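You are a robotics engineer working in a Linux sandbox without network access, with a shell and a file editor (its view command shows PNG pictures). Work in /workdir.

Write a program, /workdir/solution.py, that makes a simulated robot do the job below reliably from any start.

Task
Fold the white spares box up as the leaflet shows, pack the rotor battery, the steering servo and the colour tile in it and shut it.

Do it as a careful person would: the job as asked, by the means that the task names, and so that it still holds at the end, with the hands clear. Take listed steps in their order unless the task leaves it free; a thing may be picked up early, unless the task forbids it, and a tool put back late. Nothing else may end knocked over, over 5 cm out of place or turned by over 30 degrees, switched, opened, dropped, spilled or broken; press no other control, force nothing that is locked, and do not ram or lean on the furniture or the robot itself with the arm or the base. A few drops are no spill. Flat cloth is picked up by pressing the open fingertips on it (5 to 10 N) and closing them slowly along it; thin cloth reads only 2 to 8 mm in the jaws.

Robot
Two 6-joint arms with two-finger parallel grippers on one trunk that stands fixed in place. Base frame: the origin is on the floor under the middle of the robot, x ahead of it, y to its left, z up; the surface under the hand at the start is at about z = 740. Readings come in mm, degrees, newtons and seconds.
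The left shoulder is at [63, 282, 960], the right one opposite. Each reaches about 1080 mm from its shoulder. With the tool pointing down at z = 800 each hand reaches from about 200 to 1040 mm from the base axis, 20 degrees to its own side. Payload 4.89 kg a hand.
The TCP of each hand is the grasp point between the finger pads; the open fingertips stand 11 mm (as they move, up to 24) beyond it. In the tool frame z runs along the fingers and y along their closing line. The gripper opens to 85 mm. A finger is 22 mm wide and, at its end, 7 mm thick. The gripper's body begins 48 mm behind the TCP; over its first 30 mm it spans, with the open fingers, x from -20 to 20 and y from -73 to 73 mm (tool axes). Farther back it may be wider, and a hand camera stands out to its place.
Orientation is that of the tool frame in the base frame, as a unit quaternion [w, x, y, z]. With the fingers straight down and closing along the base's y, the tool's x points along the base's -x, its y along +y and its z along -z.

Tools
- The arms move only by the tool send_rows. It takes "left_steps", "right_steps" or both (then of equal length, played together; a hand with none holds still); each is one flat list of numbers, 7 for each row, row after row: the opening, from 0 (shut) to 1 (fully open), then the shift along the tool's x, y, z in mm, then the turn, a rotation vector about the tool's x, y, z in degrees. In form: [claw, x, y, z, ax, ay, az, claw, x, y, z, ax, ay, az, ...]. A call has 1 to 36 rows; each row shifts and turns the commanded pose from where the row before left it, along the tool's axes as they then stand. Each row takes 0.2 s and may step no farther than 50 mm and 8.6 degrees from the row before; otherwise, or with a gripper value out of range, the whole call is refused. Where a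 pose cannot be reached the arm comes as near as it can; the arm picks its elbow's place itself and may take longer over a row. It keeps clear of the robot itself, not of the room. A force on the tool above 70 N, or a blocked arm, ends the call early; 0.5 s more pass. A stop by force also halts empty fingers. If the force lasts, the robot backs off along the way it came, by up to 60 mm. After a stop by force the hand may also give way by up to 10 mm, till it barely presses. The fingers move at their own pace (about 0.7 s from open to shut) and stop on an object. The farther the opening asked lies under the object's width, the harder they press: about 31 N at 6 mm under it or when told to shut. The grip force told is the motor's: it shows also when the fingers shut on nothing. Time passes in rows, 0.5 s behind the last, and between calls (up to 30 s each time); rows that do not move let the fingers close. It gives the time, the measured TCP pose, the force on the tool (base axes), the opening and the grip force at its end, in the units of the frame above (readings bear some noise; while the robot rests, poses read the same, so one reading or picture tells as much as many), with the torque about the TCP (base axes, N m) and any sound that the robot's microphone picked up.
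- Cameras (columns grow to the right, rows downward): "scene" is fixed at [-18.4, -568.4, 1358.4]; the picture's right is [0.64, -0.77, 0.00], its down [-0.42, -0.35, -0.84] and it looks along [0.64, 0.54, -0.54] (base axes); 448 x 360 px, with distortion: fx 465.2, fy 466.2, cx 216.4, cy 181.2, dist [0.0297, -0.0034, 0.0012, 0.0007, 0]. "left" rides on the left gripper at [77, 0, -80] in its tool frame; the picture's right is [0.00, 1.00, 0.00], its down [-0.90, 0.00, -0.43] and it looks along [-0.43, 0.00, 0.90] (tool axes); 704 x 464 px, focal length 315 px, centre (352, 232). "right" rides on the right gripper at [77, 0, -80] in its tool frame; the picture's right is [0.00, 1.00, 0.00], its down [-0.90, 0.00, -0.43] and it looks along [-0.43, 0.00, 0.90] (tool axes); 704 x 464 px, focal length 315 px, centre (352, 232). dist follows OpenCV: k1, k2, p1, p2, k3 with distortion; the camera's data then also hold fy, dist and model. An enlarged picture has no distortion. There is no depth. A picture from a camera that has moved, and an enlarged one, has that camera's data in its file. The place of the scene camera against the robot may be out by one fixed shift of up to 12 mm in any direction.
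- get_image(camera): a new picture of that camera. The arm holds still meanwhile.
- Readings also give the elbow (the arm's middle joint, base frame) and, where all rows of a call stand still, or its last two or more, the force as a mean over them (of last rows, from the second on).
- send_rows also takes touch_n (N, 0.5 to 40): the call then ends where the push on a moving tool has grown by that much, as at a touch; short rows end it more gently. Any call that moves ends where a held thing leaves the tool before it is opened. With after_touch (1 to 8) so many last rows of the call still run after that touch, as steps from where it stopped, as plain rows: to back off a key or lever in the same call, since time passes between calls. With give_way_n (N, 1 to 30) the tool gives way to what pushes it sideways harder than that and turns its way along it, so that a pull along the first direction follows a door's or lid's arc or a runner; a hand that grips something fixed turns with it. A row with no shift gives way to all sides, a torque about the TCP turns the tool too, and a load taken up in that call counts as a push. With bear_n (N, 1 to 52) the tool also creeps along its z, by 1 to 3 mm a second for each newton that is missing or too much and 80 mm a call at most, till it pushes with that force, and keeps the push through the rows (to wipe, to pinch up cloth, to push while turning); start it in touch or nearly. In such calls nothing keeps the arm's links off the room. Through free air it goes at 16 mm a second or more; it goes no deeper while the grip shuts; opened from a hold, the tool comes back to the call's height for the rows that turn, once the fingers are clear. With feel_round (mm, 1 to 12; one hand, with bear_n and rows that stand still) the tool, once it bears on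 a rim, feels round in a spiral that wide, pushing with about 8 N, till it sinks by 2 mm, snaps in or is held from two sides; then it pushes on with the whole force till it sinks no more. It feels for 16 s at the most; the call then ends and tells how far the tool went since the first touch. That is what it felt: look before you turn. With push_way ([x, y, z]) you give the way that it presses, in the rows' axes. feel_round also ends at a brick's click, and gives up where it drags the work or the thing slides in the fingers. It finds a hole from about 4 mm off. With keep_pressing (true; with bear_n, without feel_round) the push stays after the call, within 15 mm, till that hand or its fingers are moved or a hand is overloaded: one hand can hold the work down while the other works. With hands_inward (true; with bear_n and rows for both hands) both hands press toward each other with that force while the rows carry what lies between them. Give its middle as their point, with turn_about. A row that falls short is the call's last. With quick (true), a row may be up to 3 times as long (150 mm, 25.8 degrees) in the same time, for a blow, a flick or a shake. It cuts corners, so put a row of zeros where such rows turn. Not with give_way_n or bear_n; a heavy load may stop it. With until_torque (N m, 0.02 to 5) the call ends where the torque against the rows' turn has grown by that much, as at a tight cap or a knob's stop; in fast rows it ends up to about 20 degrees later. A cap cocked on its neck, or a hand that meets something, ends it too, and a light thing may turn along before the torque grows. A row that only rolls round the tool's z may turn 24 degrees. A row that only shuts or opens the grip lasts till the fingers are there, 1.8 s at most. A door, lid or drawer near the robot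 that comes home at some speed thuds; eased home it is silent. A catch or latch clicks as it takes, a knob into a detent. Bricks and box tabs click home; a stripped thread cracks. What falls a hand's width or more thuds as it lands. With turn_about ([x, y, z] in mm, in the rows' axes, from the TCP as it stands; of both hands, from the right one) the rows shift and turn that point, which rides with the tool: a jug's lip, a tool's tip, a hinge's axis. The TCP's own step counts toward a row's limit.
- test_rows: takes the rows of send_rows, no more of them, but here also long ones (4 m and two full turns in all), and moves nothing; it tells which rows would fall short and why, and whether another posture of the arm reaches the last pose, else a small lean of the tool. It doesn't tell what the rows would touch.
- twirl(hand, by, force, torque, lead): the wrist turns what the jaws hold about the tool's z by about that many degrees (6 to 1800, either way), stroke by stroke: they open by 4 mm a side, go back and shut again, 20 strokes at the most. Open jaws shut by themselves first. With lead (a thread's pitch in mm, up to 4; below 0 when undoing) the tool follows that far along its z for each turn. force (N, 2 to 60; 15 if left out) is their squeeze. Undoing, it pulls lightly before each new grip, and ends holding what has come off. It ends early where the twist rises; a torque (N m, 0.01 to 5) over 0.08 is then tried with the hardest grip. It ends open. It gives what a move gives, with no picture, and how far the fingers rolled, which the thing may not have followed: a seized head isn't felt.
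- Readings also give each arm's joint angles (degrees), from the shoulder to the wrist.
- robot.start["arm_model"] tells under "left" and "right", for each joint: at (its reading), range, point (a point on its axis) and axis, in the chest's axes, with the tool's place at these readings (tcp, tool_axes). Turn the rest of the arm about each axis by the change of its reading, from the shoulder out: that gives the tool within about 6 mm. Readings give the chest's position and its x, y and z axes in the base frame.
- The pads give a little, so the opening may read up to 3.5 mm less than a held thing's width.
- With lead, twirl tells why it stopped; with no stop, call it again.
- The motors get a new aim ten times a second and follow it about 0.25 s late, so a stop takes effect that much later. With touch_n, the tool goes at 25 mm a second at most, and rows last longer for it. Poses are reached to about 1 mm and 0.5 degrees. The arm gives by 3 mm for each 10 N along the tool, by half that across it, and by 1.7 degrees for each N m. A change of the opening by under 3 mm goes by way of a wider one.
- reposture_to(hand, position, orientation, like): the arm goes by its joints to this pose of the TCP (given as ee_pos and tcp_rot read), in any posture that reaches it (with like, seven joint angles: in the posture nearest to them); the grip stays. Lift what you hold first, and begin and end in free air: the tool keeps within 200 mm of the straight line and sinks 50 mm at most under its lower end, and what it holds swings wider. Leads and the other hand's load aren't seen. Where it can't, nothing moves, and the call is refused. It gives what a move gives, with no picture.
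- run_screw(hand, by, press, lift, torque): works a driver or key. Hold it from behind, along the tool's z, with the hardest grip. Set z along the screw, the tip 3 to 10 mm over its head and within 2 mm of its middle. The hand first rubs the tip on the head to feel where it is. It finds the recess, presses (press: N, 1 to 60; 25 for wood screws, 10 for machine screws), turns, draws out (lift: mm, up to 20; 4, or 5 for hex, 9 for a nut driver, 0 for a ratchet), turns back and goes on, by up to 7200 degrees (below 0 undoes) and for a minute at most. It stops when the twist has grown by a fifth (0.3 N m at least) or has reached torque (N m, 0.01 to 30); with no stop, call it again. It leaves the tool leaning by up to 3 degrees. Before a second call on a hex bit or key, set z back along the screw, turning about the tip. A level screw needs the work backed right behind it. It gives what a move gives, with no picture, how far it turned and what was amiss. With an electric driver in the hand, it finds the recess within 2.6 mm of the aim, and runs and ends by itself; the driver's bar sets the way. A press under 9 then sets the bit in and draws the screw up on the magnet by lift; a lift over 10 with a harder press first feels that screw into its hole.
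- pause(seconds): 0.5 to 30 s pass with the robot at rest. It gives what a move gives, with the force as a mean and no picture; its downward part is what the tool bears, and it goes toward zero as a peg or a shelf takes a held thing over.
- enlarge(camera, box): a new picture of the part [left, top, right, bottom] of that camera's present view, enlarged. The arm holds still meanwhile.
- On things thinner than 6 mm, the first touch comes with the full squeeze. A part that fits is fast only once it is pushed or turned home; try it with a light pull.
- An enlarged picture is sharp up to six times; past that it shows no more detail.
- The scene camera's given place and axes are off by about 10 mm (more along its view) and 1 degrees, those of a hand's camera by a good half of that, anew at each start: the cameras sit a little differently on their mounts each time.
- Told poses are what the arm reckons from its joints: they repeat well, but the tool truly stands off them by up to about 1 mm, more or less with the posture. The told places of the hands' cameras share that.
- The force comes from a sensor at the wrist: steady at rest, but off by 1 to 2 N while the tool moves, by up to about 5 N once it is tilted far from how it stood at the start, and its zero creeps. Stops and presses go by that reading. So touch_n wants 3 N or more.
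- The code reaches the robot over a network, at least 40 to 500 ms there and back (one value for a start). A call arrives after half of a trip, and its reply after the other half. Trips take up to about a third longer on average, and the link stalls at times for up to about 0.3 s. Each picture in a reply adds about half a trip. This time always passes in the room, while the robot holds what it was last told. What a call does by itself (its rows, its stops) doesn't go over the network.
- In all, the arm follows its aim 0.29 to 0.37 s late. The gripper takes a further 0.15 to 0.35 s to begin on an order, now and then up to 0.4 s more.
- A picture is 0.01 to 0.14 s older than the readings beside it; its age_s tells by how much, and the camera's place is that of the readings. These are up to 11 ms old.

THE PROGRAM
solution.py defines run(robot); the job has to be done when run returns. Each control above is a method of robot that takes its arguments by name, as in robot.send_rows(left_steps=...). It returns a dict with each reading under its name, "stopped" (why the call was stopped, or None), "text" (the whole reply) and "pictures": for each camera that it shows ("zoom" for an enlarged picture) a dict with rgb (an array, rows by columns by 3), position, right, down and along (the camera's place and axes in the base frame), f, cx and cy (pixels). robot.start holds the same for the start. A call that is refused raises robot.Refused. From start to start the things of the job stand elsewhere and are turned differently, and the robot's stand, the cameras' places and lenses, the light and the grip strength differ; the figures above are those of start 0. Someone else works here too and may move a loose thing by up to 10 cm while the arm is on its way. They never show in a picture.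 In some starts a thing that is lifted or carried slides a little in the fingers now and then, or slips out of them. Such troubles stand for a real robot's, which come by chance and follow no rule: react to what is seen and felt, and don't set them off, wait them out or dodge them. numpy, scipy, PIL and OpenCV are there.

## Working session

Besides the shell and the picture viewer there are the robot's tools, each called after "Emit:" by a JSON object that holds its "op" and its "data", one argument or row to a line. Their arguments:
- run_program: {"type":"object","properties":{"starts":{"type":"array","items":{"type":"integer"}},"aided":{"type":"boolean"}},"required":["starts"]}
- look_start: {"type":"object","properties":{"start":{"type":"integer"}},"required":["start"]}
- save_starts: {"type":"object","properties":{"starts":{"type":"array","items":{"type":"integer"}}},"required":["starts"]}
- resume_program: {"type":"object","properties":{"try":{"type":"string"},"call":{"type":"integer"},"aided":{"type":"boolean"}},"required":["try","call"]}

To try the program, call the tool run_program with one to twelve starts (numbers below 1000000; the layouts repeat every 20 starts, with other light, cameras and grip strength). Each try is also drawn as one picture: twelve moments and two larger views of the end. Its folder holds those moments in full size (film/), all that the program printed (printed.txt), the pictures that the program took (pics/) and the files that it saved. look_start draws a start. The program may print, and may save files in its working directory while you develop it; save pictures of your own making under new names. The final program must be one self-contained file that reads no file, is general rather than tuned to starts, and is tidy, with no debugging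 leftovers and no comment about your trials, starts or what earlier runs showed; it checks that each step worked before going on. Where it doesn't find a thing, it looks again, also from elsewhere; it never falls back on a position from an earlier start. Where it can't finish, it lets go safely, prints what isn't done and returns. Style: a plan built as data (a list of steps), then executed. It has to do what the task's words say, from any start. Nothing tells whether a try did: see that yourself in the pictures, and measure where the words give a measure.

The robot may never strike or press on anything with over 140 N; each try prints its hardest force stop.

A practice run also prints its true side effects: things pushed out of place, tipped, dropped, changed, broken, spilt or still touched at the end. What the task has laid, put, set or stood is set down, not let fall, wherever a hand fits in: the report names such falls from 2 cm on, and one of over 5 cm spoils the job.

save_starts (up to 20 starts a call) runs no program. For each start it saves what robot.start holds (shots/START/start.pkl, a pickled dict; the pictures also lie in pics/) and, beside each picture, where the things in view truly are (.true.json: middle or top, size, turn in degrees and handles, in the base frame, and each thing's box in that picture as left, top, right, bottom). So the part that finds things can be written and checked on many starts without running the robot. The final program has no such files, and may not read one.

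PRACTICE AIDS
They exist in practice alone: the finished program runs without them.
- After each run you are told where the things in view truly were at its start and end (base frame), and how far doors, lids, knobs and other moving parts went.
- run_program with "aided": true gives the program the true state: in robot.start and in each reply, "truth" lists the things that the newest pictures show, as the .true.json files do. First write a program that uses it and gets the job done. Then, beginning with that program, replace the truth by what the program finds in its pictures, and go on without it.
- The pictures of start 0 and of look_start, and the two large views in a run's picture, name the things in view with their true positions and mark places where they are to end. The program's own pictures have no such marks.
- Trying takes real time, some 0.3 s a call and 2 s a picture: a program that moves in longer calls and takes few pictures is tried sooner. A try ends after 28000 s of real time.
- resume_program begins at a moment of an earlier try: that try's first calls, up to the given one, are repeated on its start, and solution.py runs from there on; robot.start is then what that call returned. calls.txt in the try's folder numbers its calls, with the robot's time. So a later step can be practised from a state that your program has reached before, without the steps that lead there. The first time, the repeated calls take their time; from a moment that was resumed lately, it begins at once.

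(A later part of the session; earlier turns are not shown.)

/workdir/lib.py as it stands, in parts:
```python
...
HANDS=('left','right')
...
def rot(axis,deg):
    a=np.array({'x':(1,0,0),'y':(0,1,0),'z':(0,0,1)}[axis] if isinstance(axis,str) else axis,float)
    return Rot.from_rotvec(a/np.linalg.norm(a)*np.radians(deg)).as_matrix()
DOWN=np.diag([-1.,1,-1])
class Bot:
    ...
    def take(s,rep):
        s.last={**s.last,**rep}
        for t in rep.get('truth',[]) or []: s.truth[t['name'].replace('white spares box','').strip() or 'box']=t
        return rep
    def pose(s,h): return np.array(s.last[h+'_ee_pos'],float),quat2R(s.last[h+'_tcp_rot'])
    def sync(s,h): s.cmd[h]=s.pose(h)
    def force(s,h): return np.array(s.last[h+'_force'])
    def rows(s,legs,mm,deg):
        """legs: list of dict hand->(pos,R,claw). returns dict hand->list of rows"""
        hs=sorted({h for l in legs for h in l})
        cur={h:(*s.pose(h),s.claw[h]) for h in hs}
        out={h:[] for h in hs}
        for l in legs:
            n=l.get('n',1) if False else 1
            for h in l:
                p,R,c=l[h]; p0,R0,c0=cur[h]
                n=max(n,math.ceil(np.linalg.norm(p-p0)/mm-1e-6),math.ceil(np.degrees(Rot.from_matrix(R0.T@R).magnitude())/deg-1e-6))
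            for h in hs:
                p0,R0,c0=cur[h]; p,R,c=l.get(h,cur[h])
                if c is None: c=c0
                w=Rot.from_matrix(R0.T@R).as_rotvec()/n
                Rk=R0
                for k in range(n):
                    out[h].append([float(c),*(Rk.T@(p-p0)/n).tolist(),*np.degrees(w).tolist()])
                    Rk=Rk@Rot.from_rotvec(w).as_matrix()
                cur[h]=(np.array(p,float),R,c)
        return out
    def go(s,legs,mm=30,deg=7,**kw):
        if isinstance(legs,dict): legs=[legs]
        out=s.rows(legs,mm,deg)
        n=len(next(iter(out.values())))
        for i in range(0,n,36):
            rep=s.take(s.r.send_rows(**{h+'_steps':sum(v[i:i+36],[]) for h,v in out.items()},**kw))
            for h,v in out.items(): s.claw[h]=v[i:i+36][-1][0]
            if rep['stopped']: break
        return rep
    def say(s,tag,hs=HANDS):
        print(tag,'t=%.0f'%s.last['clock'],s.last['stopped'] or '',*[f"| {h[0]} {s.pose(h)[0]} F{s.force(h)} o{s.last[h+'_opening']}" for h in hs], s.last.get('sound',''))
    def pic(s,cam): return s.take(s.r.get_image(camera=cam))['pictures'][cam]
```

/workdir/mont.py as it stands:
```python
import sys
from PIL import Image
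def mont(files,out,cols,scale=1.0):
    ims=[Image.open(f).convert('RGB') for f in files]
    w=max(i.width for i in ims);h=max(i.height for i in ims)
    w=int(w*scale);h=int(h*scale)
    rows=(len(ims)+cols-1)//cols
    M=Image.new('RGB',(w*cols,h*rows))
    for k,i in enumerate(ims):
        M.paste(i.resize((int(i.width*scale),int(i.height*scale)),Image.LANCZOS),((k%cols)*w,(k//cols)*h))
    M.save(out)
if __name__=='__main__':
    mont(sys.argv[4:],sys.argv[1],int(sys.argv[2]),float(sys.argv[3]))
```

View /workdir/v/a.png

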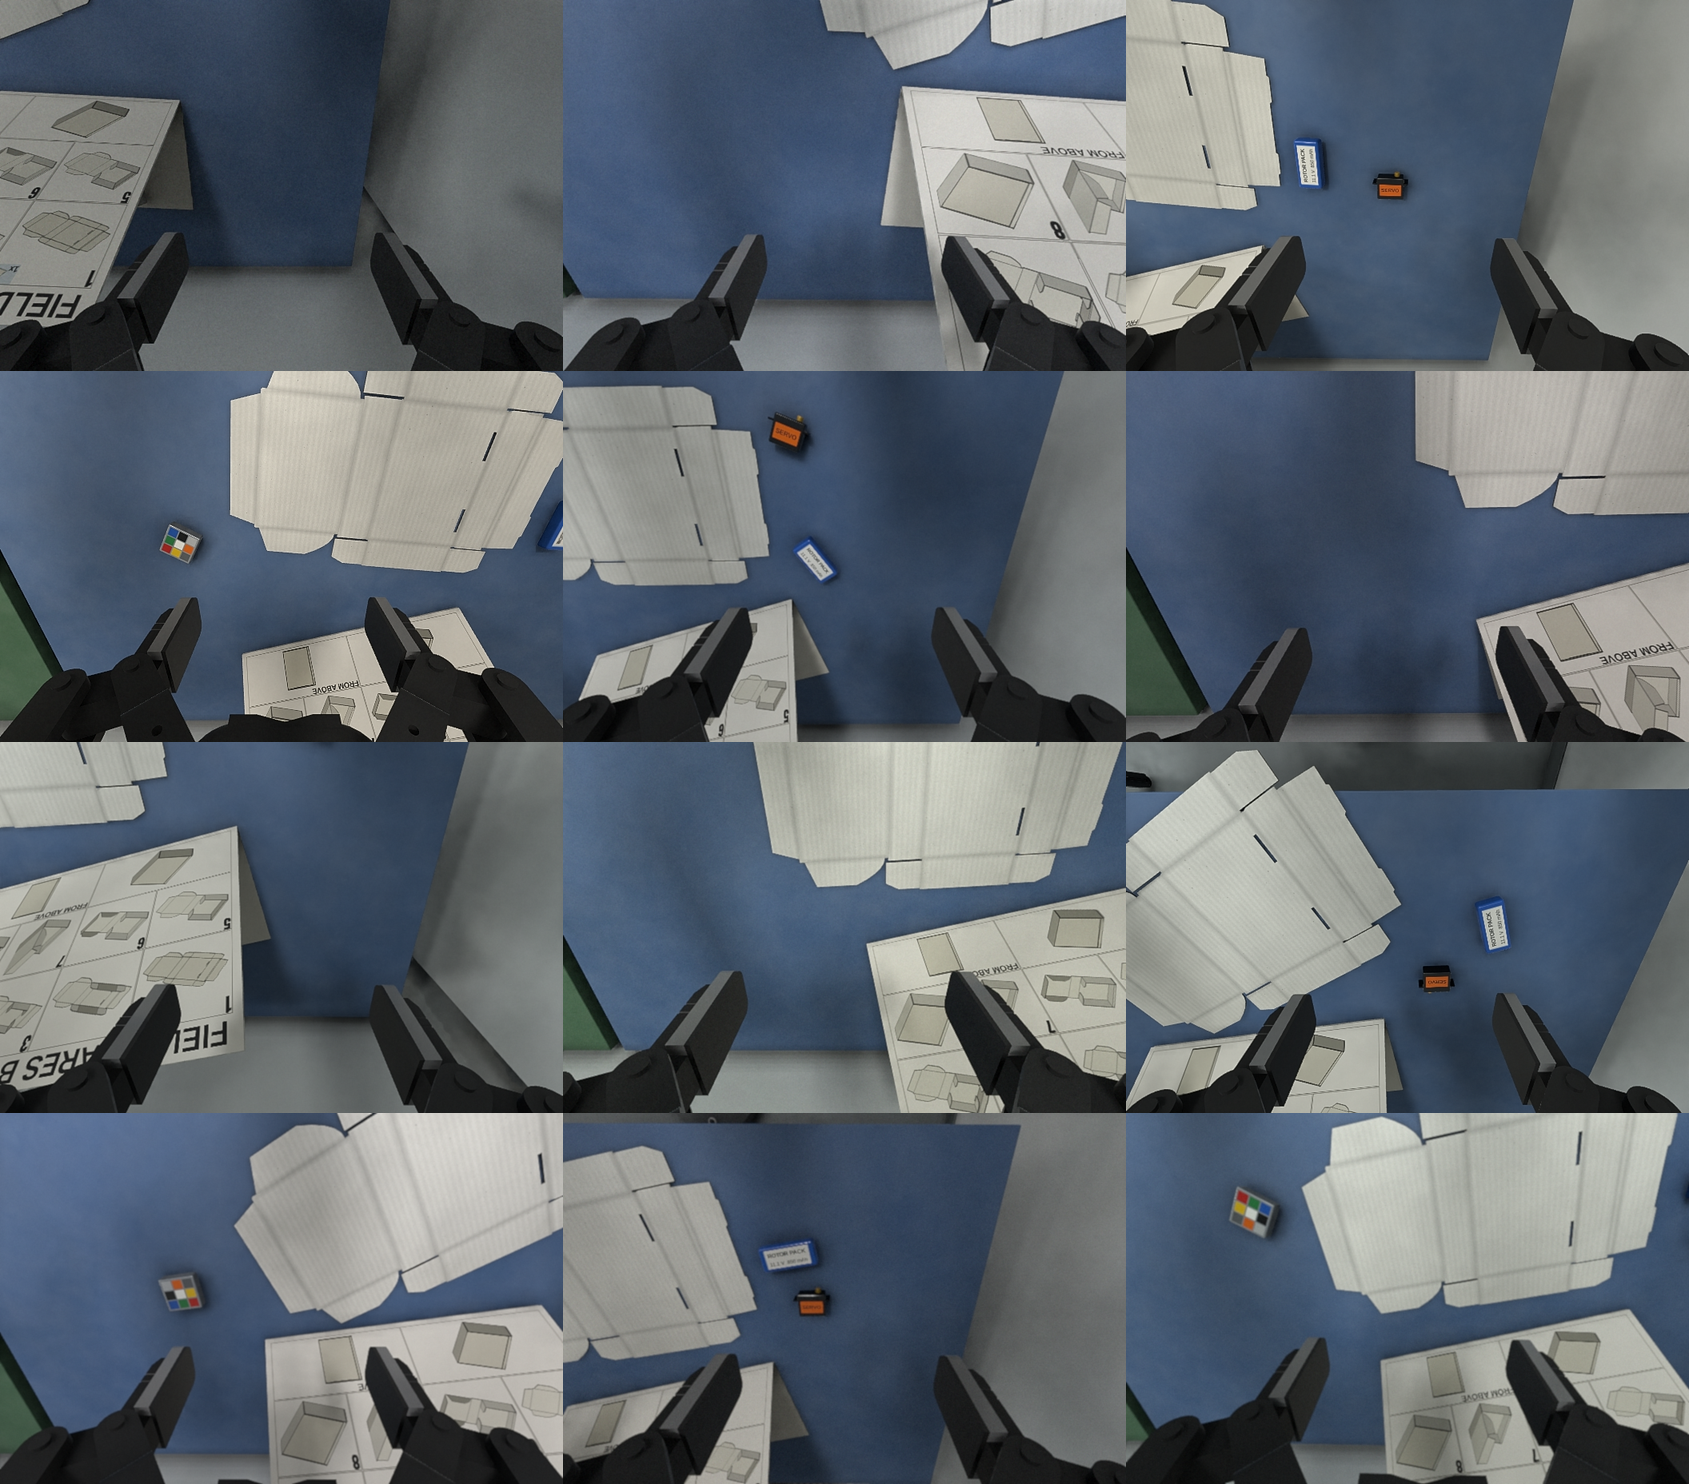

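```bash
cd /workdir; cat > rect.py <<'E'
import json,numpy as np,cv2
def load(f):
    c=json.load(open(f[:-4]+'.json')); c['rgb']=cv2.imread(f)[:,:,::-1].copy(); return c
def proj(c,P):
    d=P-np.array(c['position']); z=d@np.array(c['along'])
    x=d@np.array(c['right'])/z;y=d@np.array(c['down'])/z
    if 'dist' in c:
        k1,k2,p1,p2,k3=c['dist'];r2=x*x+y*y;k=1+k1*r2+k2*r2*r2
        x,y=x*k+2*p1*x*y+p2*(r2+2*x*x),y*k+p1*(r2+2*y*y)+2*p2*x*y
    return np.stack([c['cx']+c['f']*x,c['cy']+c.get('fy',c['f'])*y],-1)
def rect(c,o,yaw,ur,vr,z,s):
    u=np.arange(ur[1],ur[0],-1/s);v=np.arange(vr[1],vr[0],-1/s)
    V,U=np.meshgrid(v,u);a=np.radians(yaw)
    P=np.stack([o[0]+U*np.cos(a)-V*np.sin(a),o[1]+U*np.sin(a)+V*np.cos(a),0*U+z],-1)
    p=proj(c,P).astype(np.float32)-0.5
    return cv2.remap(c['rgb'],p[...,0],p[...,1],cv2.INTER_CUBIC)
if __name__=='__main__':
    a=rect(load('runs/004_start3/pics/002_left.png'),(553,43.6),0.7,(-160,160),(-40,190),743,3)
    b=rect(load('runs/004_start3/pics/008_right.png'),(553,43.6),0.7,(-160,160),(-310,-40),743,3)
    im=np.hstack([a,b]).copy()
    for v in range(-300,190,20):
        x=int((190-v)*3); cv2.line(im,(x,0),(x,8),(255,255,0)); cv2.putText(im,str(v),(x-14,22),0,0.4,(255,255,0))
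    for u in range(-140,160,20):
        y=int((160-u)*3); cv2.line(im,(0,y),(8,y),(255,255,0)); cv2.putText(im,str(u),(10,y+4),0,0.4,(255,255,0))
    cv2.imwrite('v/a.png',im[:,:,::-1])
    for nm,a,v0 in(('a',a,190),('b',b,-40)):
        m=(a[...,0].astype(int)>0.5*(np.percentile(a[...,0],80)+np.percentile(a[...,0],5))).astype(np.uint8)
        cs,_=cv2.findContours(m,cv2.RETR_LIST,cv2.CHAIN_APPROX_NONE)
        for c in cs:
            if len(c)>100:
                p=cv2.approxPolyDP(c,2,True)[:,0]; print(nm,[(round(160-y/3,1),round(v0-x/3,1)) for x,y in p.tolist()])
E
python3 rect.py;  python3 mont.py v/b.png 2 1 runs/004_start3/pics/0{03,04,31,32}_*.png
```

```text
a [(-32.0, 65.0), (-33.0, 61.3), (-68.0, 61.3), (-68.7, 62.3), (-68.0, 66.0), (-33.3, 66.3)]
a [(73.0, 65.7), (72.3, 61.3), (36.7, 61.7), (37.3, 66.0)]
a [(133.7, 126.0), (101.3, 126.0), (101.0, 68.0), (99.3, 67.0), (98.0, 68.0), (98.0, 71.0), (99.3, 74.7), (99.7, 116.0), (98.7, 117.7), (95.3, 118.3), (94.7, 135.3), (80.3, 134.0), (58.3, 138.3), (54.7, 139.7), (53.3, 141.7), (54.3, 157.0), (66.7, 165.3), (65.7, 171.7), (40.3, 171.7), (37.3, 168.7), (-32.7, 168.3), (-35.0, 171.3), (-37.0, 171.7), (-65.0, 171.3), (-68.7, 168.0), (-87.0, 168.3), (-88.7, 158.3), (-90.3, 118.3), (-94.7, 116.3), (-94.7, 76.0), (-93.0, 71.3), (-93.7, 68.0), (-95.7, 67.3), (-96.3, 68.3), (-96.3, 126.0), (-127.0, 126.3), (-137.7, 105.7), (-137.0, 68.3), (-139.0, 66.3), (-139.3, -39.7), (144.7, -39.7), (145.0, 63.3), (144.7, 67.0), (142.7, 68.3), (143.3, 106.3)]
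b [(-159.7, -177.3), (-159.7, -283.3), (-158.7, -283.7), (-159.7, -302.0), (-158.0, -302.7), (-159.0, -305.3), (-158.0, -306.7), (-158.0, -309.7), (-157.7, -178.3)]
b [(152.7, -40.0), (147.0, -40.3), (113.3, -53.7), (105.0, -56.0), (96.0, -56.0), (72.7, -51.3), (70.3, -49.3), (70.7, -40.0), (-135.3, -40.0), (-135.0, -72.3), (-132.7, -74.3), (-133.0, -105.7), (-122.7, -126.0), (-91.3, -126.0), (-91.0, -72.3), (-89.0, -72.3), (-88.0, -75.0), (-87.7, -122.3), (-83.7, -123.3), (-84.3, -128.3), (-92.3, -130.3), (-98.7, -134.7), (-106.3, -143.0), (-114.3, -155.3), (-121.7, -170.7), (-120.7, -233.3), (-82.7, -248.0), (-83.0, -253.7), (-81.3, -255.0), (-77.3, -255.0), (-65.7, -291.0), (-63.7, -292.7), (85.7, -292.0), (86.7, -287.0), (82.3, -281.0), (82.3, -276.0), (71.7, -269.3), (69.7, -267.0), (69.7, -249.0), (73.0, -247.0), (94.0, -242.3), (105.0, -242.3), (110.0, -244.0), (140.7, -231.3), (140.7, -169.0), (132.0, -152.3), (125.3, -142.3), (119.3, -135.7), (110.0, -128.7), (101.0, -126.3), (101.3, -121.7), (105.3, -121.3), (105.7, -120.3), (105.3, -71.0), (108.7, -71.0), (109.0, -124.0), (141.0, -124.0), (151.3, -103.3), (150.7, -70.7), (152.7, -69.3)]
```

View /workdir/v/a.png

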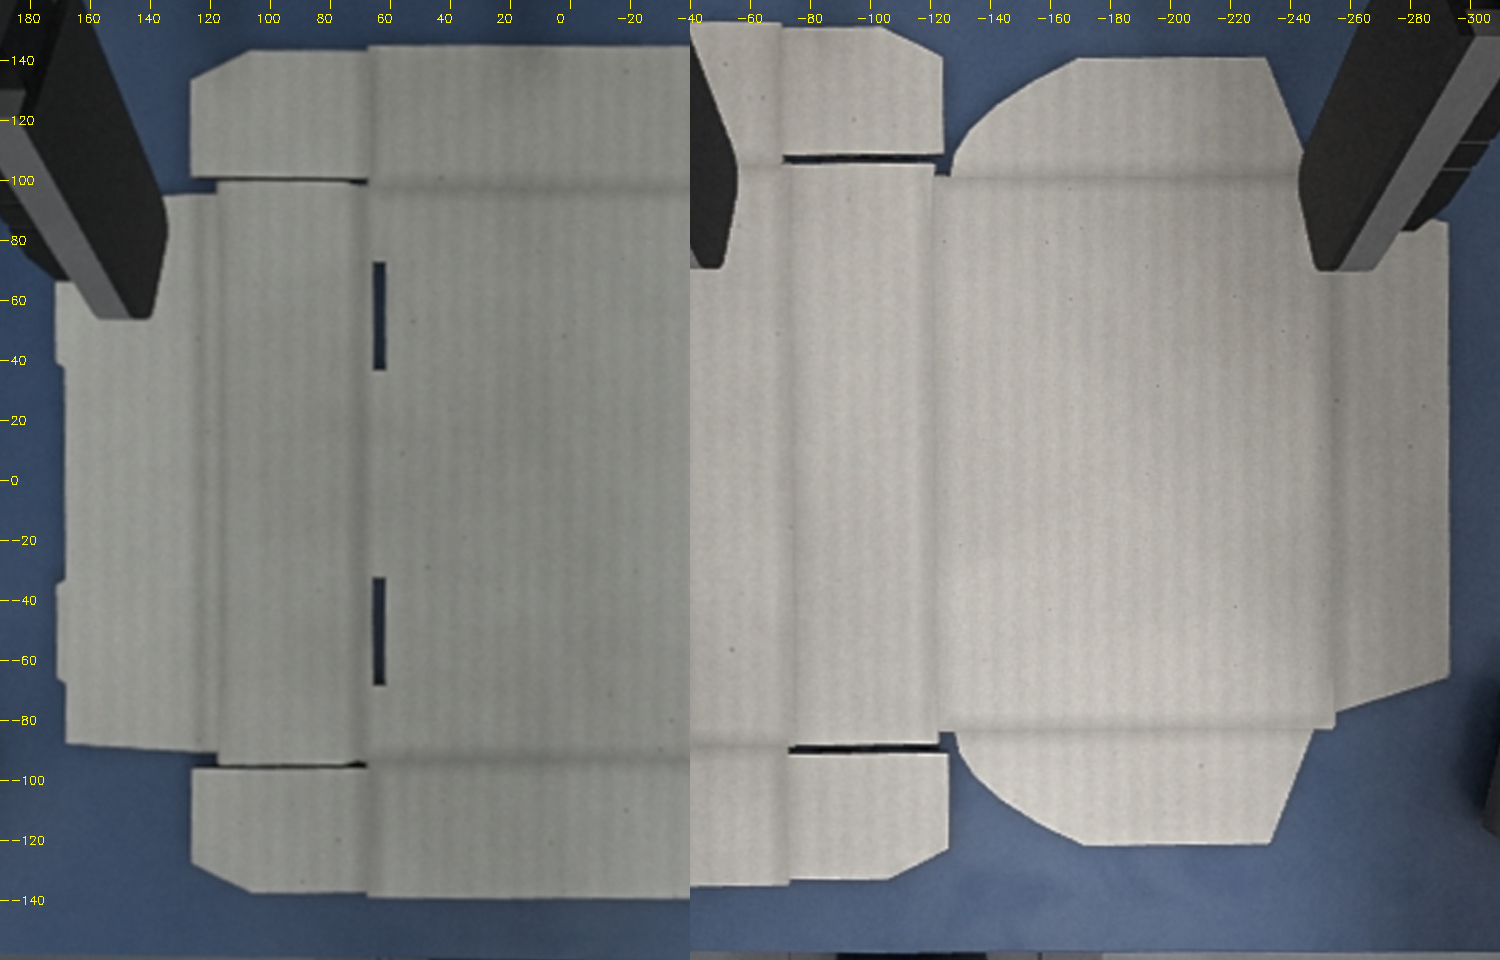

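View /workdir/v/b.png

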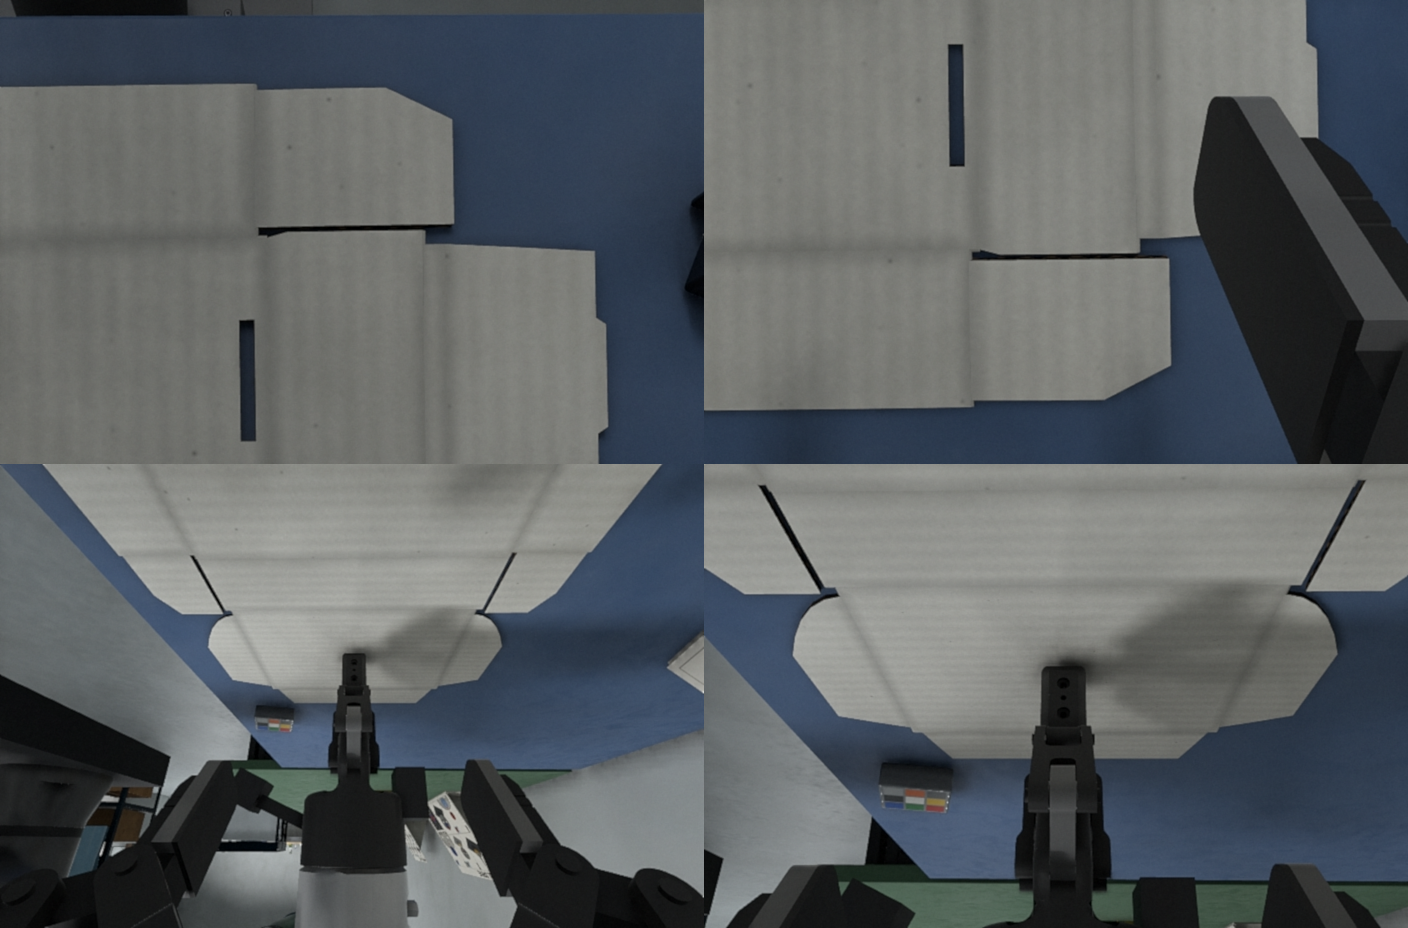

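```bash
cd /workdir; python3 - <<'E'
s=open('lib.py').read()
s=s.replace("cur={h:(*s.pose(h),s.claw[h]) for h in hs}","cur={h:(*s.cmd[h],s.claw[h]) for h in hs}")
s=s.replace("""            for h,v in out.items(): s.claw[h]=v[i:i+36][-1][0]
            if rep['stopped']: break
""","""            for h,v in out.items():
                p,R=s.cmd[h]
                for r in v[i:i+36]:
                    p=p+R@r[1:4]; R=R@Rot.from_rotvec(np.radians(r[4:7])).as_matrix()
                s.cmd[h]=(p,R); s.claw[h]=r[0]
            if rep['stopped']:
                for h in HANDS:
                    if h in out or h+'_still pressing with' not in rep: s.sync(h)
                break
            if 'short' in rep['text']: print('SHORT',[l for l in rep['text'].split('\\n') if 'short' in l])
""")
s=s.replace("s.last['stopped'] or ''","(s.last['stopped'] or '')[:70]")
s+='''
    def frame(s,o,yaw): s.O=np.array([o[0],o[1],740.]); s.B=rot('z',yaw)
    def W(s,p): return s.O+s.B@np.array(p,float)
    def L(s,p): return s.B.T@(np.array(p,float)-s.O)
    def tip(s,p,R,claw=0,off=(0,0,0)):
        R=s.B@R
        return (s.W(p)-R@(np.array([0,0,reach(claw)])+off),R,claw)
    def where(s,h,off=(0,0,0)):
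        p,R=s.pose(h); return s.L(p+R@(np.array([0,0,reach(s.last[h+'_opening']/85)])+off))
    def ang(s,tag=''):
        nm={'right side':'RS','left side':'LS','right front ear':'RF','left front ear':'LF','right back ear':'RB','left back ear':'LB','front wall':'FW','wall top':'WT','inner wall':'IW','back wall':'BW','lid':'LID','lid flap':'FL','right lid wing':'RW','left lid wing':'LW'}
        now={t['name'].replace('white spares box','').strip() or 'box':t for t in s.last.get('truth',[])}
        bx=now.get('box')
        print(tag,'t=%.0f'%s.last['clock'],' '.join(f"{v}={now[k]['now']:.0f}" for k,v in nm.items() if k in now and abs(now[k]['now'])>.5),bx and (s.L(bx['centre']),bx['yaw'],bx['tilt']),*[f"|{h[0]} {s.where(h)} F{s.B.T@s.force(h)}" for h in HANDS],(s.last['stopped'] or '')[:50],*[l for l in s.last['text'].split('\\n') if 'sound' in l or 'heard' in l])
def reach(claw):
    a=np.arcsin(np.clip((claw*42.5-5.6)/57.5,-1,1)); return 57.5*np.cos(a)-33.2
def ori(yaw=0,lean=0,toward=0):
    """tool pointing down turned by yaw; the hand's body leans by lean towards the compass direction toward"""
    t=np.radians(toward); return rot((-np.sin(t),np.cos(t),0),lean)@rot('z',yaw)@DOWN
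'''
open('lib.py','w').write(s)
E
python3 -c "
from lib import *
print(reach(0),reach(.5),reach(1))"
cat > e.py <<'E'
def run(robot):
    b=Bot(robot); b.frame((553,43.6),0.7)
    Rh=ori(0,30,-90); Rl=ori(0)
    b.go({'left':b.tip((-165,40,120),Rl),'right':b.tip((30,-50,120),Rh)})
    b.go({'left':b.tip((-165,40,8),Rl),'right':b.tip((30,-50,14),Rh)}); b.pic('scene'); b.ang('at')
    b.go({'left':b.tip((-165,40,-3),Rl)},mm=1.5,touch_n=3); b.ang('table')
    z0=b.where('left')[2]
    b.go({'left':b.tip((-165,40,z0+.4),Rl)})
    b.take(robot.send_rows(right_steps=[0]*35,bear_n=25,keep_pressing=True)); b.ang('hold')
    b.go({'left':b.tip((-145,40,z0+.4),Rl)},mm=1.5,touch_n=4); b.ang('edge')
    u0=b.where('left')[0]+11
    L=-96.5-u0-1.5; print('L',L)
    for a0,a1 in((0,10),(10,20),(20,30),(30,45),(45,60),(60,75),(75,90)):
        legs=[{'left':b.tip((-96.5-L*np.cos(np.radians(a))-11,40,z0+.4+L*np.sin(np.radians(a))*(1 if a<25 else 1-(a-25)/250)),Rl)} for a in np.linspace(a0,a1,4)]
        b.go(legs); b.ang(f'a{a1}')
        if a1 in(30,60,90): b.pic('left')
    p=b.where('left')
    b.go({'left':b.tip(p+[-50,0,0],Rl)},mm=10); b.ang('released')
    b.take(robot.pause(seconds=10)); b.ang('10 s')
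E
cat lib.py e.py > solution.py
```

```text
24.026654628765428 22.129264408629183 10.89807252023607
```

Emit:
{"op": "run_program", "data": {
  "starts": [3],
  "aided": true
}}

```text
start 3: the program ran to its end; ended at 36 s after 19 calls; force stops 0; side effects: fs box is still touched; picture: runs/005_start3/film.png
truly, at the start (base frame, mm): white spares box middle [553.0, 44.0, 741.0], turned -179.0 degrees; rotor battery middle [646.0, 292.0, 750.0], turned 35.0 degrees; white spares box inside top [553.0, 42.0, 743.0], turned -179.0 degrees; steering servo middle [459.0, 267.0, 750.0], turned 69.0 degrees; colour tile middle [447.0, -289.0, 749.0], turned 167.0 degrees; white spares box left lid wing middle [665.0, -143.0, 741.0], turned to 0.0 degrees (shut 90.0, open 0.0); white spares box lid flap middle [556.0, -227.0, 741.0], turned to 0.0 degrees (shut 90.0, open 0.0); white spares box lid middle [555.0, -142.0, 741.0], turned to -0.0 degrees (shut 90.0, open 0.0); white spares box left back ear middle [674.0, -50.0, 741.0], turned to 0.0 degrees (shut 90.0, open 0.0); white spares box inner wall middle [551.0, 192.0, 741.0], turned to 0.0 degrees (shut 90.0, open 0.0); white spares box wall top middle [551.0, 166.0, 741.0], turned to -0.0 degrees (shut 90.0, open 0.0); white spares box back wall middle [554.0, -52.0, 741.0], turned to -0.0 degrees (shut 90.0, open 0.0); white spares box front wall middle [552.0, 139.0, 741.0], turned to -0.0 degrees (shut 90.0, open 0.0); white spares box right lid wing middle [445.0, -146.0, 741.0], turned to 0.0 degrees (shut 90.0, open 0.0); white spares box right front ear middle [432.0, 140.0, 741.0], turned to -0.0 degrees (shut 90.0, open 0.0); white spares box left front ear middle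 [672.0, 142.0, 741.0], turned to -0.0 degrees (shut 90.0, open 0.0)
truly, at the end (base frame, mm): white spares box middle [555.0, 49.0, 741.0], turned -180.0 degrees; rotor battery middle [646.0, 292.0, 750.0], turned 35.0 degrees; white spares box inside top [555.0, 48.0, 743.0], turned -180.0 degrees; steering servo middle [459.0, 267.0, 750.0], turned 69.0 degrees; colour tile middle [447.0, -289.0, 749.0], turned 167.0 degrees; white spares box back wall middle [556.0, -46.0, 741.0], turned to 0.1 degrees (shut 90.0, open 0.0); white spares box right side middle [435.0, 48.0, 742.0], turned to 0.5 degrees (shut 90.0, open 0.0); white spares box right front ear middle [434.0, 146.0, 742.0], turned to -0.0 degrees (shut 90.0, open 0.0); white spares box left back ear middle [676.0, -45.0, 742.0], turned to 0.1 degrees (shut 90.0, open 0.0); white spares box left side middle [675.0, 50.0, 742.0], turned to 0.1 degrees (shut 90.0, open 0.0); white spares box lid middle [556.0, -136.0, 742.0], turned to -0.1 degrees (shut 90.0, open 0.0); white spares box right back ear middle [436.0, -46.0, 742.0], turned to 0.1 degrees (shut 90.0, open 0.0); white spares box front wall middle [554.0, 144.0, 742.0], turned to 0.2 degrees (shut 90.0, open 0.0); white spares box left front ear middle [674.0, 147.0, 742.0], turned to -0.0 degrees (shut 90.0, open 0.0); white spares box wall top middle [554.0, 171.0, 742.0], turned to -0.0 degrees (shut 90.0, open 0.0); white spares box right lid wing middle [447.0, -140.0, 742.0], turned to 0.0 degrees (shut 90.0, open 0.0)
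truly, parts that move: white spares box left lid wing turns from 90 (shut) to 0 (open) degrees: 0 at the start, 0 to 0 on the way, 0 at the end; white spares box lid flap turns from 90 (shut) to 0 (open) degrees: 0 at the start, 0 to 0 on the way, 0 at the end; white spares box lid turns from 90 (shut) to 0 (open) degrees: -0 at the start, -0.1 to -0 on the way, -0.1 at the end; white spares box left back ear turns from 90 (shut) to 0 (open) degrees: 0 at the start, 0 to 0.1 on the way, 0.1 at the end; white spares box inner wall turns from 90 (shut) to 0 (open) degrees: 0 at the start, 0 to 0 on the way, -0 at the end; white spares box wall top turns from 90 (shut) to 0 (open) degrees: -0 at the start, -0 to -0 on the way, -0 at the end; white spares box back wall turns from 90 (shut) to 0 (open) degrees: -0 at the start, -0 to 0.1 on the way, 0.1 at the end; white spares box front wall turns from 90 (shut) to 0 (open) degrees: -0 at the start, -0 to 0.2 on the way, 0.2 at the end
at t=5  (array([0. , 0.4, 1. ]), -179.0, 0) |l [-165.1   40.     7.5] F[0.  0.2 0.4] |r [ 30.2 -50.6  14.4] F[ 0.2 -0.   0. ] 
table t=7  (array([0. , 0.4, 1. ]), -179.0, 0) |l [-165.2   40.3   -0. ] F[ 0.3 -0.2  1.1] |r [ 29.9 -50.5  14.3] F[ 0.2 -0.1 -0.4] stopped in row 8 (left hand): the force on the too
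hold t=10  (array([1. , 3.4, 1. ]), -179.0, 0) |l [-165.4   40.1    0.2] F[-0.5 -0.3  0. ] |r [ 31.  -41.5   3.1] F[-3.1 -8.8 20.2] 
edge t=12  (array([1.1, 4.4, 1. ]), -179.0, 0) |l [-153.7   39.3    1.1] F[-0.5  0.3 -0.7] |r [ 31.5 -40.7   3. ] F[-3.5 -9.  22.6] stopped in row 11 (left hand): the force on the to
L 44.73752522627174
a10 t=14 RS=6 (array([2.1, 4.4, 1. ]), -180.0, 0) |l [-152.5   40.7    6.9] F[-3.2  0.5 -1.6] |r [ 31.8 -40.2   3. ] F[-2.8 -7.5 22.7] 
a20 t=16  (array([2.1, 4.4, 1. ]), -180.0, 0) |l [-149.5   40.6   15.4] F[-0.6 -0.2 -0.6] |r [ 32.2 -39.9   2.9] F[-2.1 -9.8 24.6] 
a30 t=17  (array([2.1, 5.4, 1. ]), -180.0, 0) |l [-145.6   40.4   22. ] F[-0.2  0.  -0.8] |r [ 32.2 -39.7   2.9] F[-1.7 -9.4 24.5] 
a45 t=19  (array([2.1, 5.4, 1. ]), -180.0, 0) |l [-138.4   40.7   29.2] F[-0.3  0.3 -0.4] |r [ 32.2 -39.6   2.9] F[-1.2 -9.  24.6] 
a60 t=20  (array([2.1, 5.4, 1. ]), -180.0, 0) |l [-129.3   40.8   33. ] F[-0.4 -0.2 -0.2] |r [ 32.2 -39.5   2.9] F[-1.5 -8.6 24.2] 
a75 t=22  (array([2.1, 5.4, 1. ]), -180.0, 0) |l [-118.7   40.1   34.5] F[-0.4 -0.3 -0.1] |r [ 32.3 -39.4   2.9] F[-1.4 -8.4 24.3] 
a90 t=23  (array([2.1, 5.4, 1. ]), -180.0, 0) |l [-107.2   39.8   33. ] F[-0.6 -0.2  0.1] |r [ 32.1 -39.2   3.1] F[-1.2 -8.5 24.4] 
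released t=25  (array([2.1, 5.4, 1. ]), -180.0, 0) |l [-156.6   40.3   33.2] F[ 0.4 -0.  -0.2] |r [ 32.1 -39.1   3.1] F[-1.2 -7.9 24.3] 
10 s t=36  (array([2.1, 5.4, 1. ]), -180.0, 0) |l [-156.6   40.3   33.2] F[ 0.2 -0.2  0.1] |r [ 32.1 -38.7   3.2] F[-1.2 -7.  24. ]
```

```bash
cd /workdir; cat > e.py <<'E'
def run(robot):
    b=Bot(robot); b.frame((553,43.6),0.7)
    Rh=ori(0,25,-90); Rl=ori(0)
    b.go({'left':b.tip((-165,20,120),Rl),'right':b.tip((30,-30,120),Rh)})
    b.go({'left':b.tip((-160,20,6),Rl),'right':b.tip((30,-30,12),Rh)}); b.pic('scene'); b.ang('at')
    b.go({'left':b.tip((-160,20,-3),Rl)},mm=1.5,touch_n=3); b.ang('table')
    z0=b.where('left')[2]
    b.go({'right':b.tip((30,-30,-3),Rh)},mm=1.5,touch_n=3); b.ang('card')
    p=b.where('right')
    b.go({'right':b.tip(p+[0,0,-12],Rh),'left':b.tip((-160,20,z0-.3),Rl)},mm=3); b.ang('hold')
    b.go({'left':b.tip((-142-11+2.5,20,z0-.3),Rl)},mm=2); b.ang('edge')
    L=45.5-2.5
    for a0,a1 in((0,5),(5,10),(10,20),(20,30),(30,45),(45,60),(60,75),(75,90)):
        legs=[{'left':b.tip((-96.5-L*np.cos(np.radians(a))-11-1.5*np.sin(np.radians(a)),20,z0-.3+L*np.sin(np.radians(a))*(1 if a<25 else 1-(a-25)/250)),Rl)} for a in np.linspace(a0,a1,4)]
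        b.go(legs); b.ang(f'a{a1}')
    b.pic('left')
    p=b.where('left')
    b.go({'left':b.tip(p+[-50,0,0],Rl)},mm=10); b.ang('released')
    b.take(robot.pause(seconds=10)); b.ang('10 s')
E
cat lib.py e.py > solution.py
```

```text
(no output)
```

Emit:
{"op": "run_program", "data": {
  "starts": [3],
  "aided": true
}}

```text
start 3: the program ran to its end; ended at 37 s after 18 calls; force stops 0; side effects: fs box is still touched; picture: runs/006_start3/film.png
truly, at the start (base frame, mm): white spares box middle [553.0, 44.0, 741.0], turned -179.0 degrees; rotor battery middle [646.0, 292.0, 750.0], turned 35.0 degrees; white spares box inside top [553.0, 42.0, 743.0], turned -179.0 degrees; steering servo middle [459.0, 267.0, 750.0], turned 69.0 degrees; colour tile middle [447.0, -289.0, 749.0], turned 167.0 degrees; white spares box left lid wing middle [665.0, -143.0, 741.0], turned to 0.0 degrees (shut 90.0, open 0.0); white spares box lid flap middle [556.0, -227.0, 741.0], turned to 0.0 degrees (shut 90.0, open 0.0); white spares box lid middle [555.0, -142.0, 741.0], turned to -0.0 degrees (shut 90.0, open 0.0); white spares box left back ear middle [674.0, -50.0, 741.0], turned to 0.0 degrees (shut 90.0, open 0.0); white spares box inner wall middle [551.0, 192.0, 741.0], turned to 0.0 degrees (shut 90.0, open 0.0); white spares box wall top middle [551.0, 166.0, 741.0], turned to -0.0 degrees (shut 90.0, open 0.0); white spares box back wall middle [554.0, -52.0, 741.0], turned to -0.0 degrees (shut 90.0, open 0.0); white spares box front wall middle [552.0, 139.0, 741.0], turned to -0.0 degrees (shut 90.0, open 0.0); white spares box right lid wing middle [445.0, -146.0, 741.0], turned to 0.0 degrees (shut 90.0, open 0.0);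 white spares box right front ear middle [432.0, 140.0, 741.0], turned to -0.0 degrees (shut 90.0, open 0.0); white spares box left front ear middle [672.0, 142.0, 741.0], turned to -0.0 degrees (shut 90.0, open 0.0)
truly, at the end (base frame, mm): white spares box middle [556.0, 44.0, 741.0], turned -180.0 degrees; rotor battery middle [646.0, 292.0, 750.0], turned 35.0 degrees; white spares box inside top [556.0, 42.0, 743.0], turned -180.0 degrees; steering servo middle [459.0, 267.0, 750.0], turned 69.0 degrees; colour tile middle [447.0, -289.0, 749.0], turned 167.0 degrees; white spares box right side middle [436.0, 43.0, 746.0], turned to 10.8 degrees (shut 90.0, open 0.0); white spares box back wall middle [556.0, -51.0, 741.0], turned to 0.1 degrees (shut 90.0, open 0.0); white spares box left side middle [676.0, 45.0, 742.0], turned to 0.1 degrees (shut 90.0, open 0.0); white spares box right front ear middle [436.0, 141.0, 746.0], turned to -0.0 degrees (shut 90.0, open 0.0); white spares box left back ear middle [676.0, -50.0, 742.0], turned to 0.1 degrees (shut 90.0, open 0.0); white spares box right back ear middle [437.0, -51.0, 746.0], turned to 0.1 degrees (shut 90.0, open 0.0); white spares box front wall middle [555.0, 139.0, 742.0], turned to -0.0 degrees (shut 90.0, open 0.0); white spares box lid middle [557.0, -141.0, 742.0], turned to -0.1 degrees (shut 90.0, open 0.0); white spares box left front ear middle [675.0, 142.0, 742.0], turned to -0.0 degrees (shut 90.0, open 0.0); white spares box wall top middle [555.0, 166.0, 742.0], turned to -0.0 degrees (shut 90.0, open 0.0); white spares box inner wall middle [555.0, 193.0, 742.0], turned to -0.0 degrees (shut 90.0, open 0.0)
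truly, parts that move: white spares box left lid wing turns from 90 (shut) to 0 (open) degrees: 0 at the start, 0 to 0 on the way, -0 at the end; white spares box lid flap turns from 90 (shut) to 0 (open) degrees: 0 at the start, 0 to 0 on the way, 0 at the end; white spares box lid turns from 90 (shut) to 0 (open) degrees: -0 at the start, -0.1 to -0 on the way, -0.1 at the end; white spares box left back ear turns from 90 (shut) to 0 (open) degrees: 0 at the start, 0 to 0.1 on the way, 0.1 at the end; white spares box inner wall turns from 90 (shut) to 0 (open) degrees: 0 at the start, 0 to 0 on the way, -0 at the end; white spares box wall top turns from 90 (shut) to 0 (open) degrees: -0 at the start, -0 to -0 on the way, -0 at the end; white spares box back wall turns from 90 (shut) to 0 (open) degrees: -0 at the start, -0 to 0.1 on the way, 0.1 at the end; white spares box front wall turns from 90 (shut) to 0 (open) degrees: -0 at the start, -0 to -0 on the way, -0 at the end
at t=5  (array([0. , 0.4, 1. ]), -179.0, 0) |l [-160.6   20.1    5.6] F[0.  0.1 0.3] |r [ 30.3 -29.8  11.9] F[0.2 0.1 0. ] 
table t=7  (array([0. , 0.4, 1. ]), -179.0, 0) |l [-160.4   20.3    0.1] F[ 0.2 -0.3  0.6] |r [ 30.2 -29.8  11.9] F[ 0.2 -0.  -0.1] stopped in row 6 (left hand): the force on the too
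card t=9  (array([0. , 0.4, 1. ]), -179.0, 0) |l [-160.5   20.3    0.1] F[-0.3  0.   0.4] |r [ 30.3 -29.4   4.4] F[0.5 0.2 0.4] stopped in row 9 (right hand): the force on the to
hold t=11  (array([0. , 0.4, 1. ]), -179.0, 0) |l [-160.4   20.2   -0. ] F[-1.1 -0.1  2. ] |r [ 30.5 -29.8   2.7] F[-5.9 -2.  24.1] 
edge t=12  (array([0. , 0.4, 1. ]), -179.0, 0) |l [-154.3   20.1    0.4] F[-10.8   1.3   3.8] |r [ 31.1 -29.6   2.8] F[-3.1 -1.3 23.2] 
a5 t=14 RS=3 (array([1. , 0.4, 1. ]), -179.0, 0) |l [-153.6   20.1    2.3] F[-7.9  2.6 -1.2] |r [ 31.8 -29.6   2.7] F[-1.9 -1.4 23.6] 
a10 t=16 RS=7 (array([1. , 0.4, 1. ]), -179.0, 0) |l [-153.1   20.4    5.8] F[-7.3  2.1 -1.7] |r [ 32.  -29.6   2.7] F[-1.4 -1.4 23.5] 
a20 t=17 RS=14 (array([2. , 0.4, 1. ]), -179.0, 0) |l [-151.7   20.    12.4] F[-7.7  0.9 -2.7] |r [ 32.2 -29.6   2.7] F[-0.6 -1.3 23.2] 
a30 t=18 RS=21 (array([2. , 0.4, 1. ]), -180.0, 0) |l [-148.9   20.5   19.5] F[-9.3  1.5 -1.5] |r [ 32.7 -29.5   2.9] F[ 0.4 -1.2 22.8] 
a45 t=20 RS=32 (array([3. , 0.4, 1. ]), -180.0, 0) |l [-144.1   20.7   27.4] F[-13.5   2.6   3.5] |r [ 33.1 -29.5   2.9] F[ 1.9 -0.9 21.7] 
a60 t=22 RS=11 (array([3. , 0.4, 1. ]), -180.0, 0) |l [-130.    19.5   31.6] F[-0.5  0.2 -0.1] |r [ 33.2 -29.5   2.8] F[ 2.2 -0.9 22.2] 
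a75 t=23 RS=11 (array([3. , 0.4, 1. ]), -180.0, 0) |l [-120.7   19.5   33.1] F[-0.5  0.1  0. ] |r [ 33.2 -29.5   2.8] F[ 1.9 -1.1 22.4] 
a90 t=25 RS=11 (array([3. , 0.4, 1. ]), -180.0, 0) |l [-109.    19.5   31.6] F[-0.4  0.  -0.1] |r [ 33.2 -29.5   2.8] F[ 1.6 -0.9 22.5] 
released t=27 RS=11 (array([3. , 0.4, 1. ]), -180.0, 0) |l [-158.8   19.2   31.5] F[ 0.3 -0.3 -0.2] |r [ 33.2 -29.5   2.8] F[ 1.7 -0.9 22.2] 
10 s t=37 RS=11 (array([3. , 0.4, 1. ]), -180.0, 0) |l [-158.8   19.3   31.5] F[ 0.4 -0.2  0. ] |r [ 33.2 -29.4   2.8] F[ 1.4 -0.7 22.7]
```

```bash
cd /workdir; cat > e.py <<'E'
def run(robot):
    b=Bot(robot); b.frame((556.2,43.6),0.3); b.claw={'left':0,'right':0}
    Rl=ori(0)
    def tipat(a,L=45.5,low=8):
        a=np.radians(a); return b.tip((-96.5-L*np.cos(a)-1.5*np.sin(a)-11,20,max(.3,1.5+L*np.sin(a)-1.5*np.cos(a)-low)),Rl)
    b.go([{'left':b.tip((-160,20,.3),Rl)}],mm=10); b.ang('down')
    b.go({'left':tipat(10,44)},mm=3); b.ang('edge')
    for a0,a1 in((10,25),(25,40),(40,60)):
        b.go([{'left':tipat(a,44)} for a in np.linspace(a0,a1,4)]); b.ang(f'a{a1}')
    def release():
        p=b.where('left')
        b.go([{'left':b.tip(p+[-45,0,0],Rl)}],mm=10); b.ang('   released')
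    release()
    b.go([{'left':tipat(35)}],mm=10)
    b.go([{'left':tipat(a)} for a in np.linspace(35,90,10)]); b.ang('90')
    release()
    b.go([{'left':tipat(60)}],mm=10)
    b.go([{'left':tipat(a)} for a in np.linspace(60,90,6)]); b.ang('90')
    b.take(robot.pause(seconds=1)); b.ang('1 s')
    b.take(robot.pause(seconds=20)); b.ang('20 s')
    release()
    b.go([{'left':tipat(60)}],mm=10)
    b.go([{'left':tipat(a)} for a in np.linspace(60,90,6)]); b.ang('90')
    for a in(105,115,125,135):
        r=np.radians(a)
        b.go({'left':b.tip((-96.5-38*np.cos(r)-1.5*np.sin(r)-11,20,1.5+38*np.sin(r)-1.5*np.cos(r)),Rl)},mm=4); b.ang(a)
        release()
    b.take(robot.pause(seconds=30)); b.ang('30 s')
E
cat lib.py e.py > solution.py
```

```text
(no output)
```

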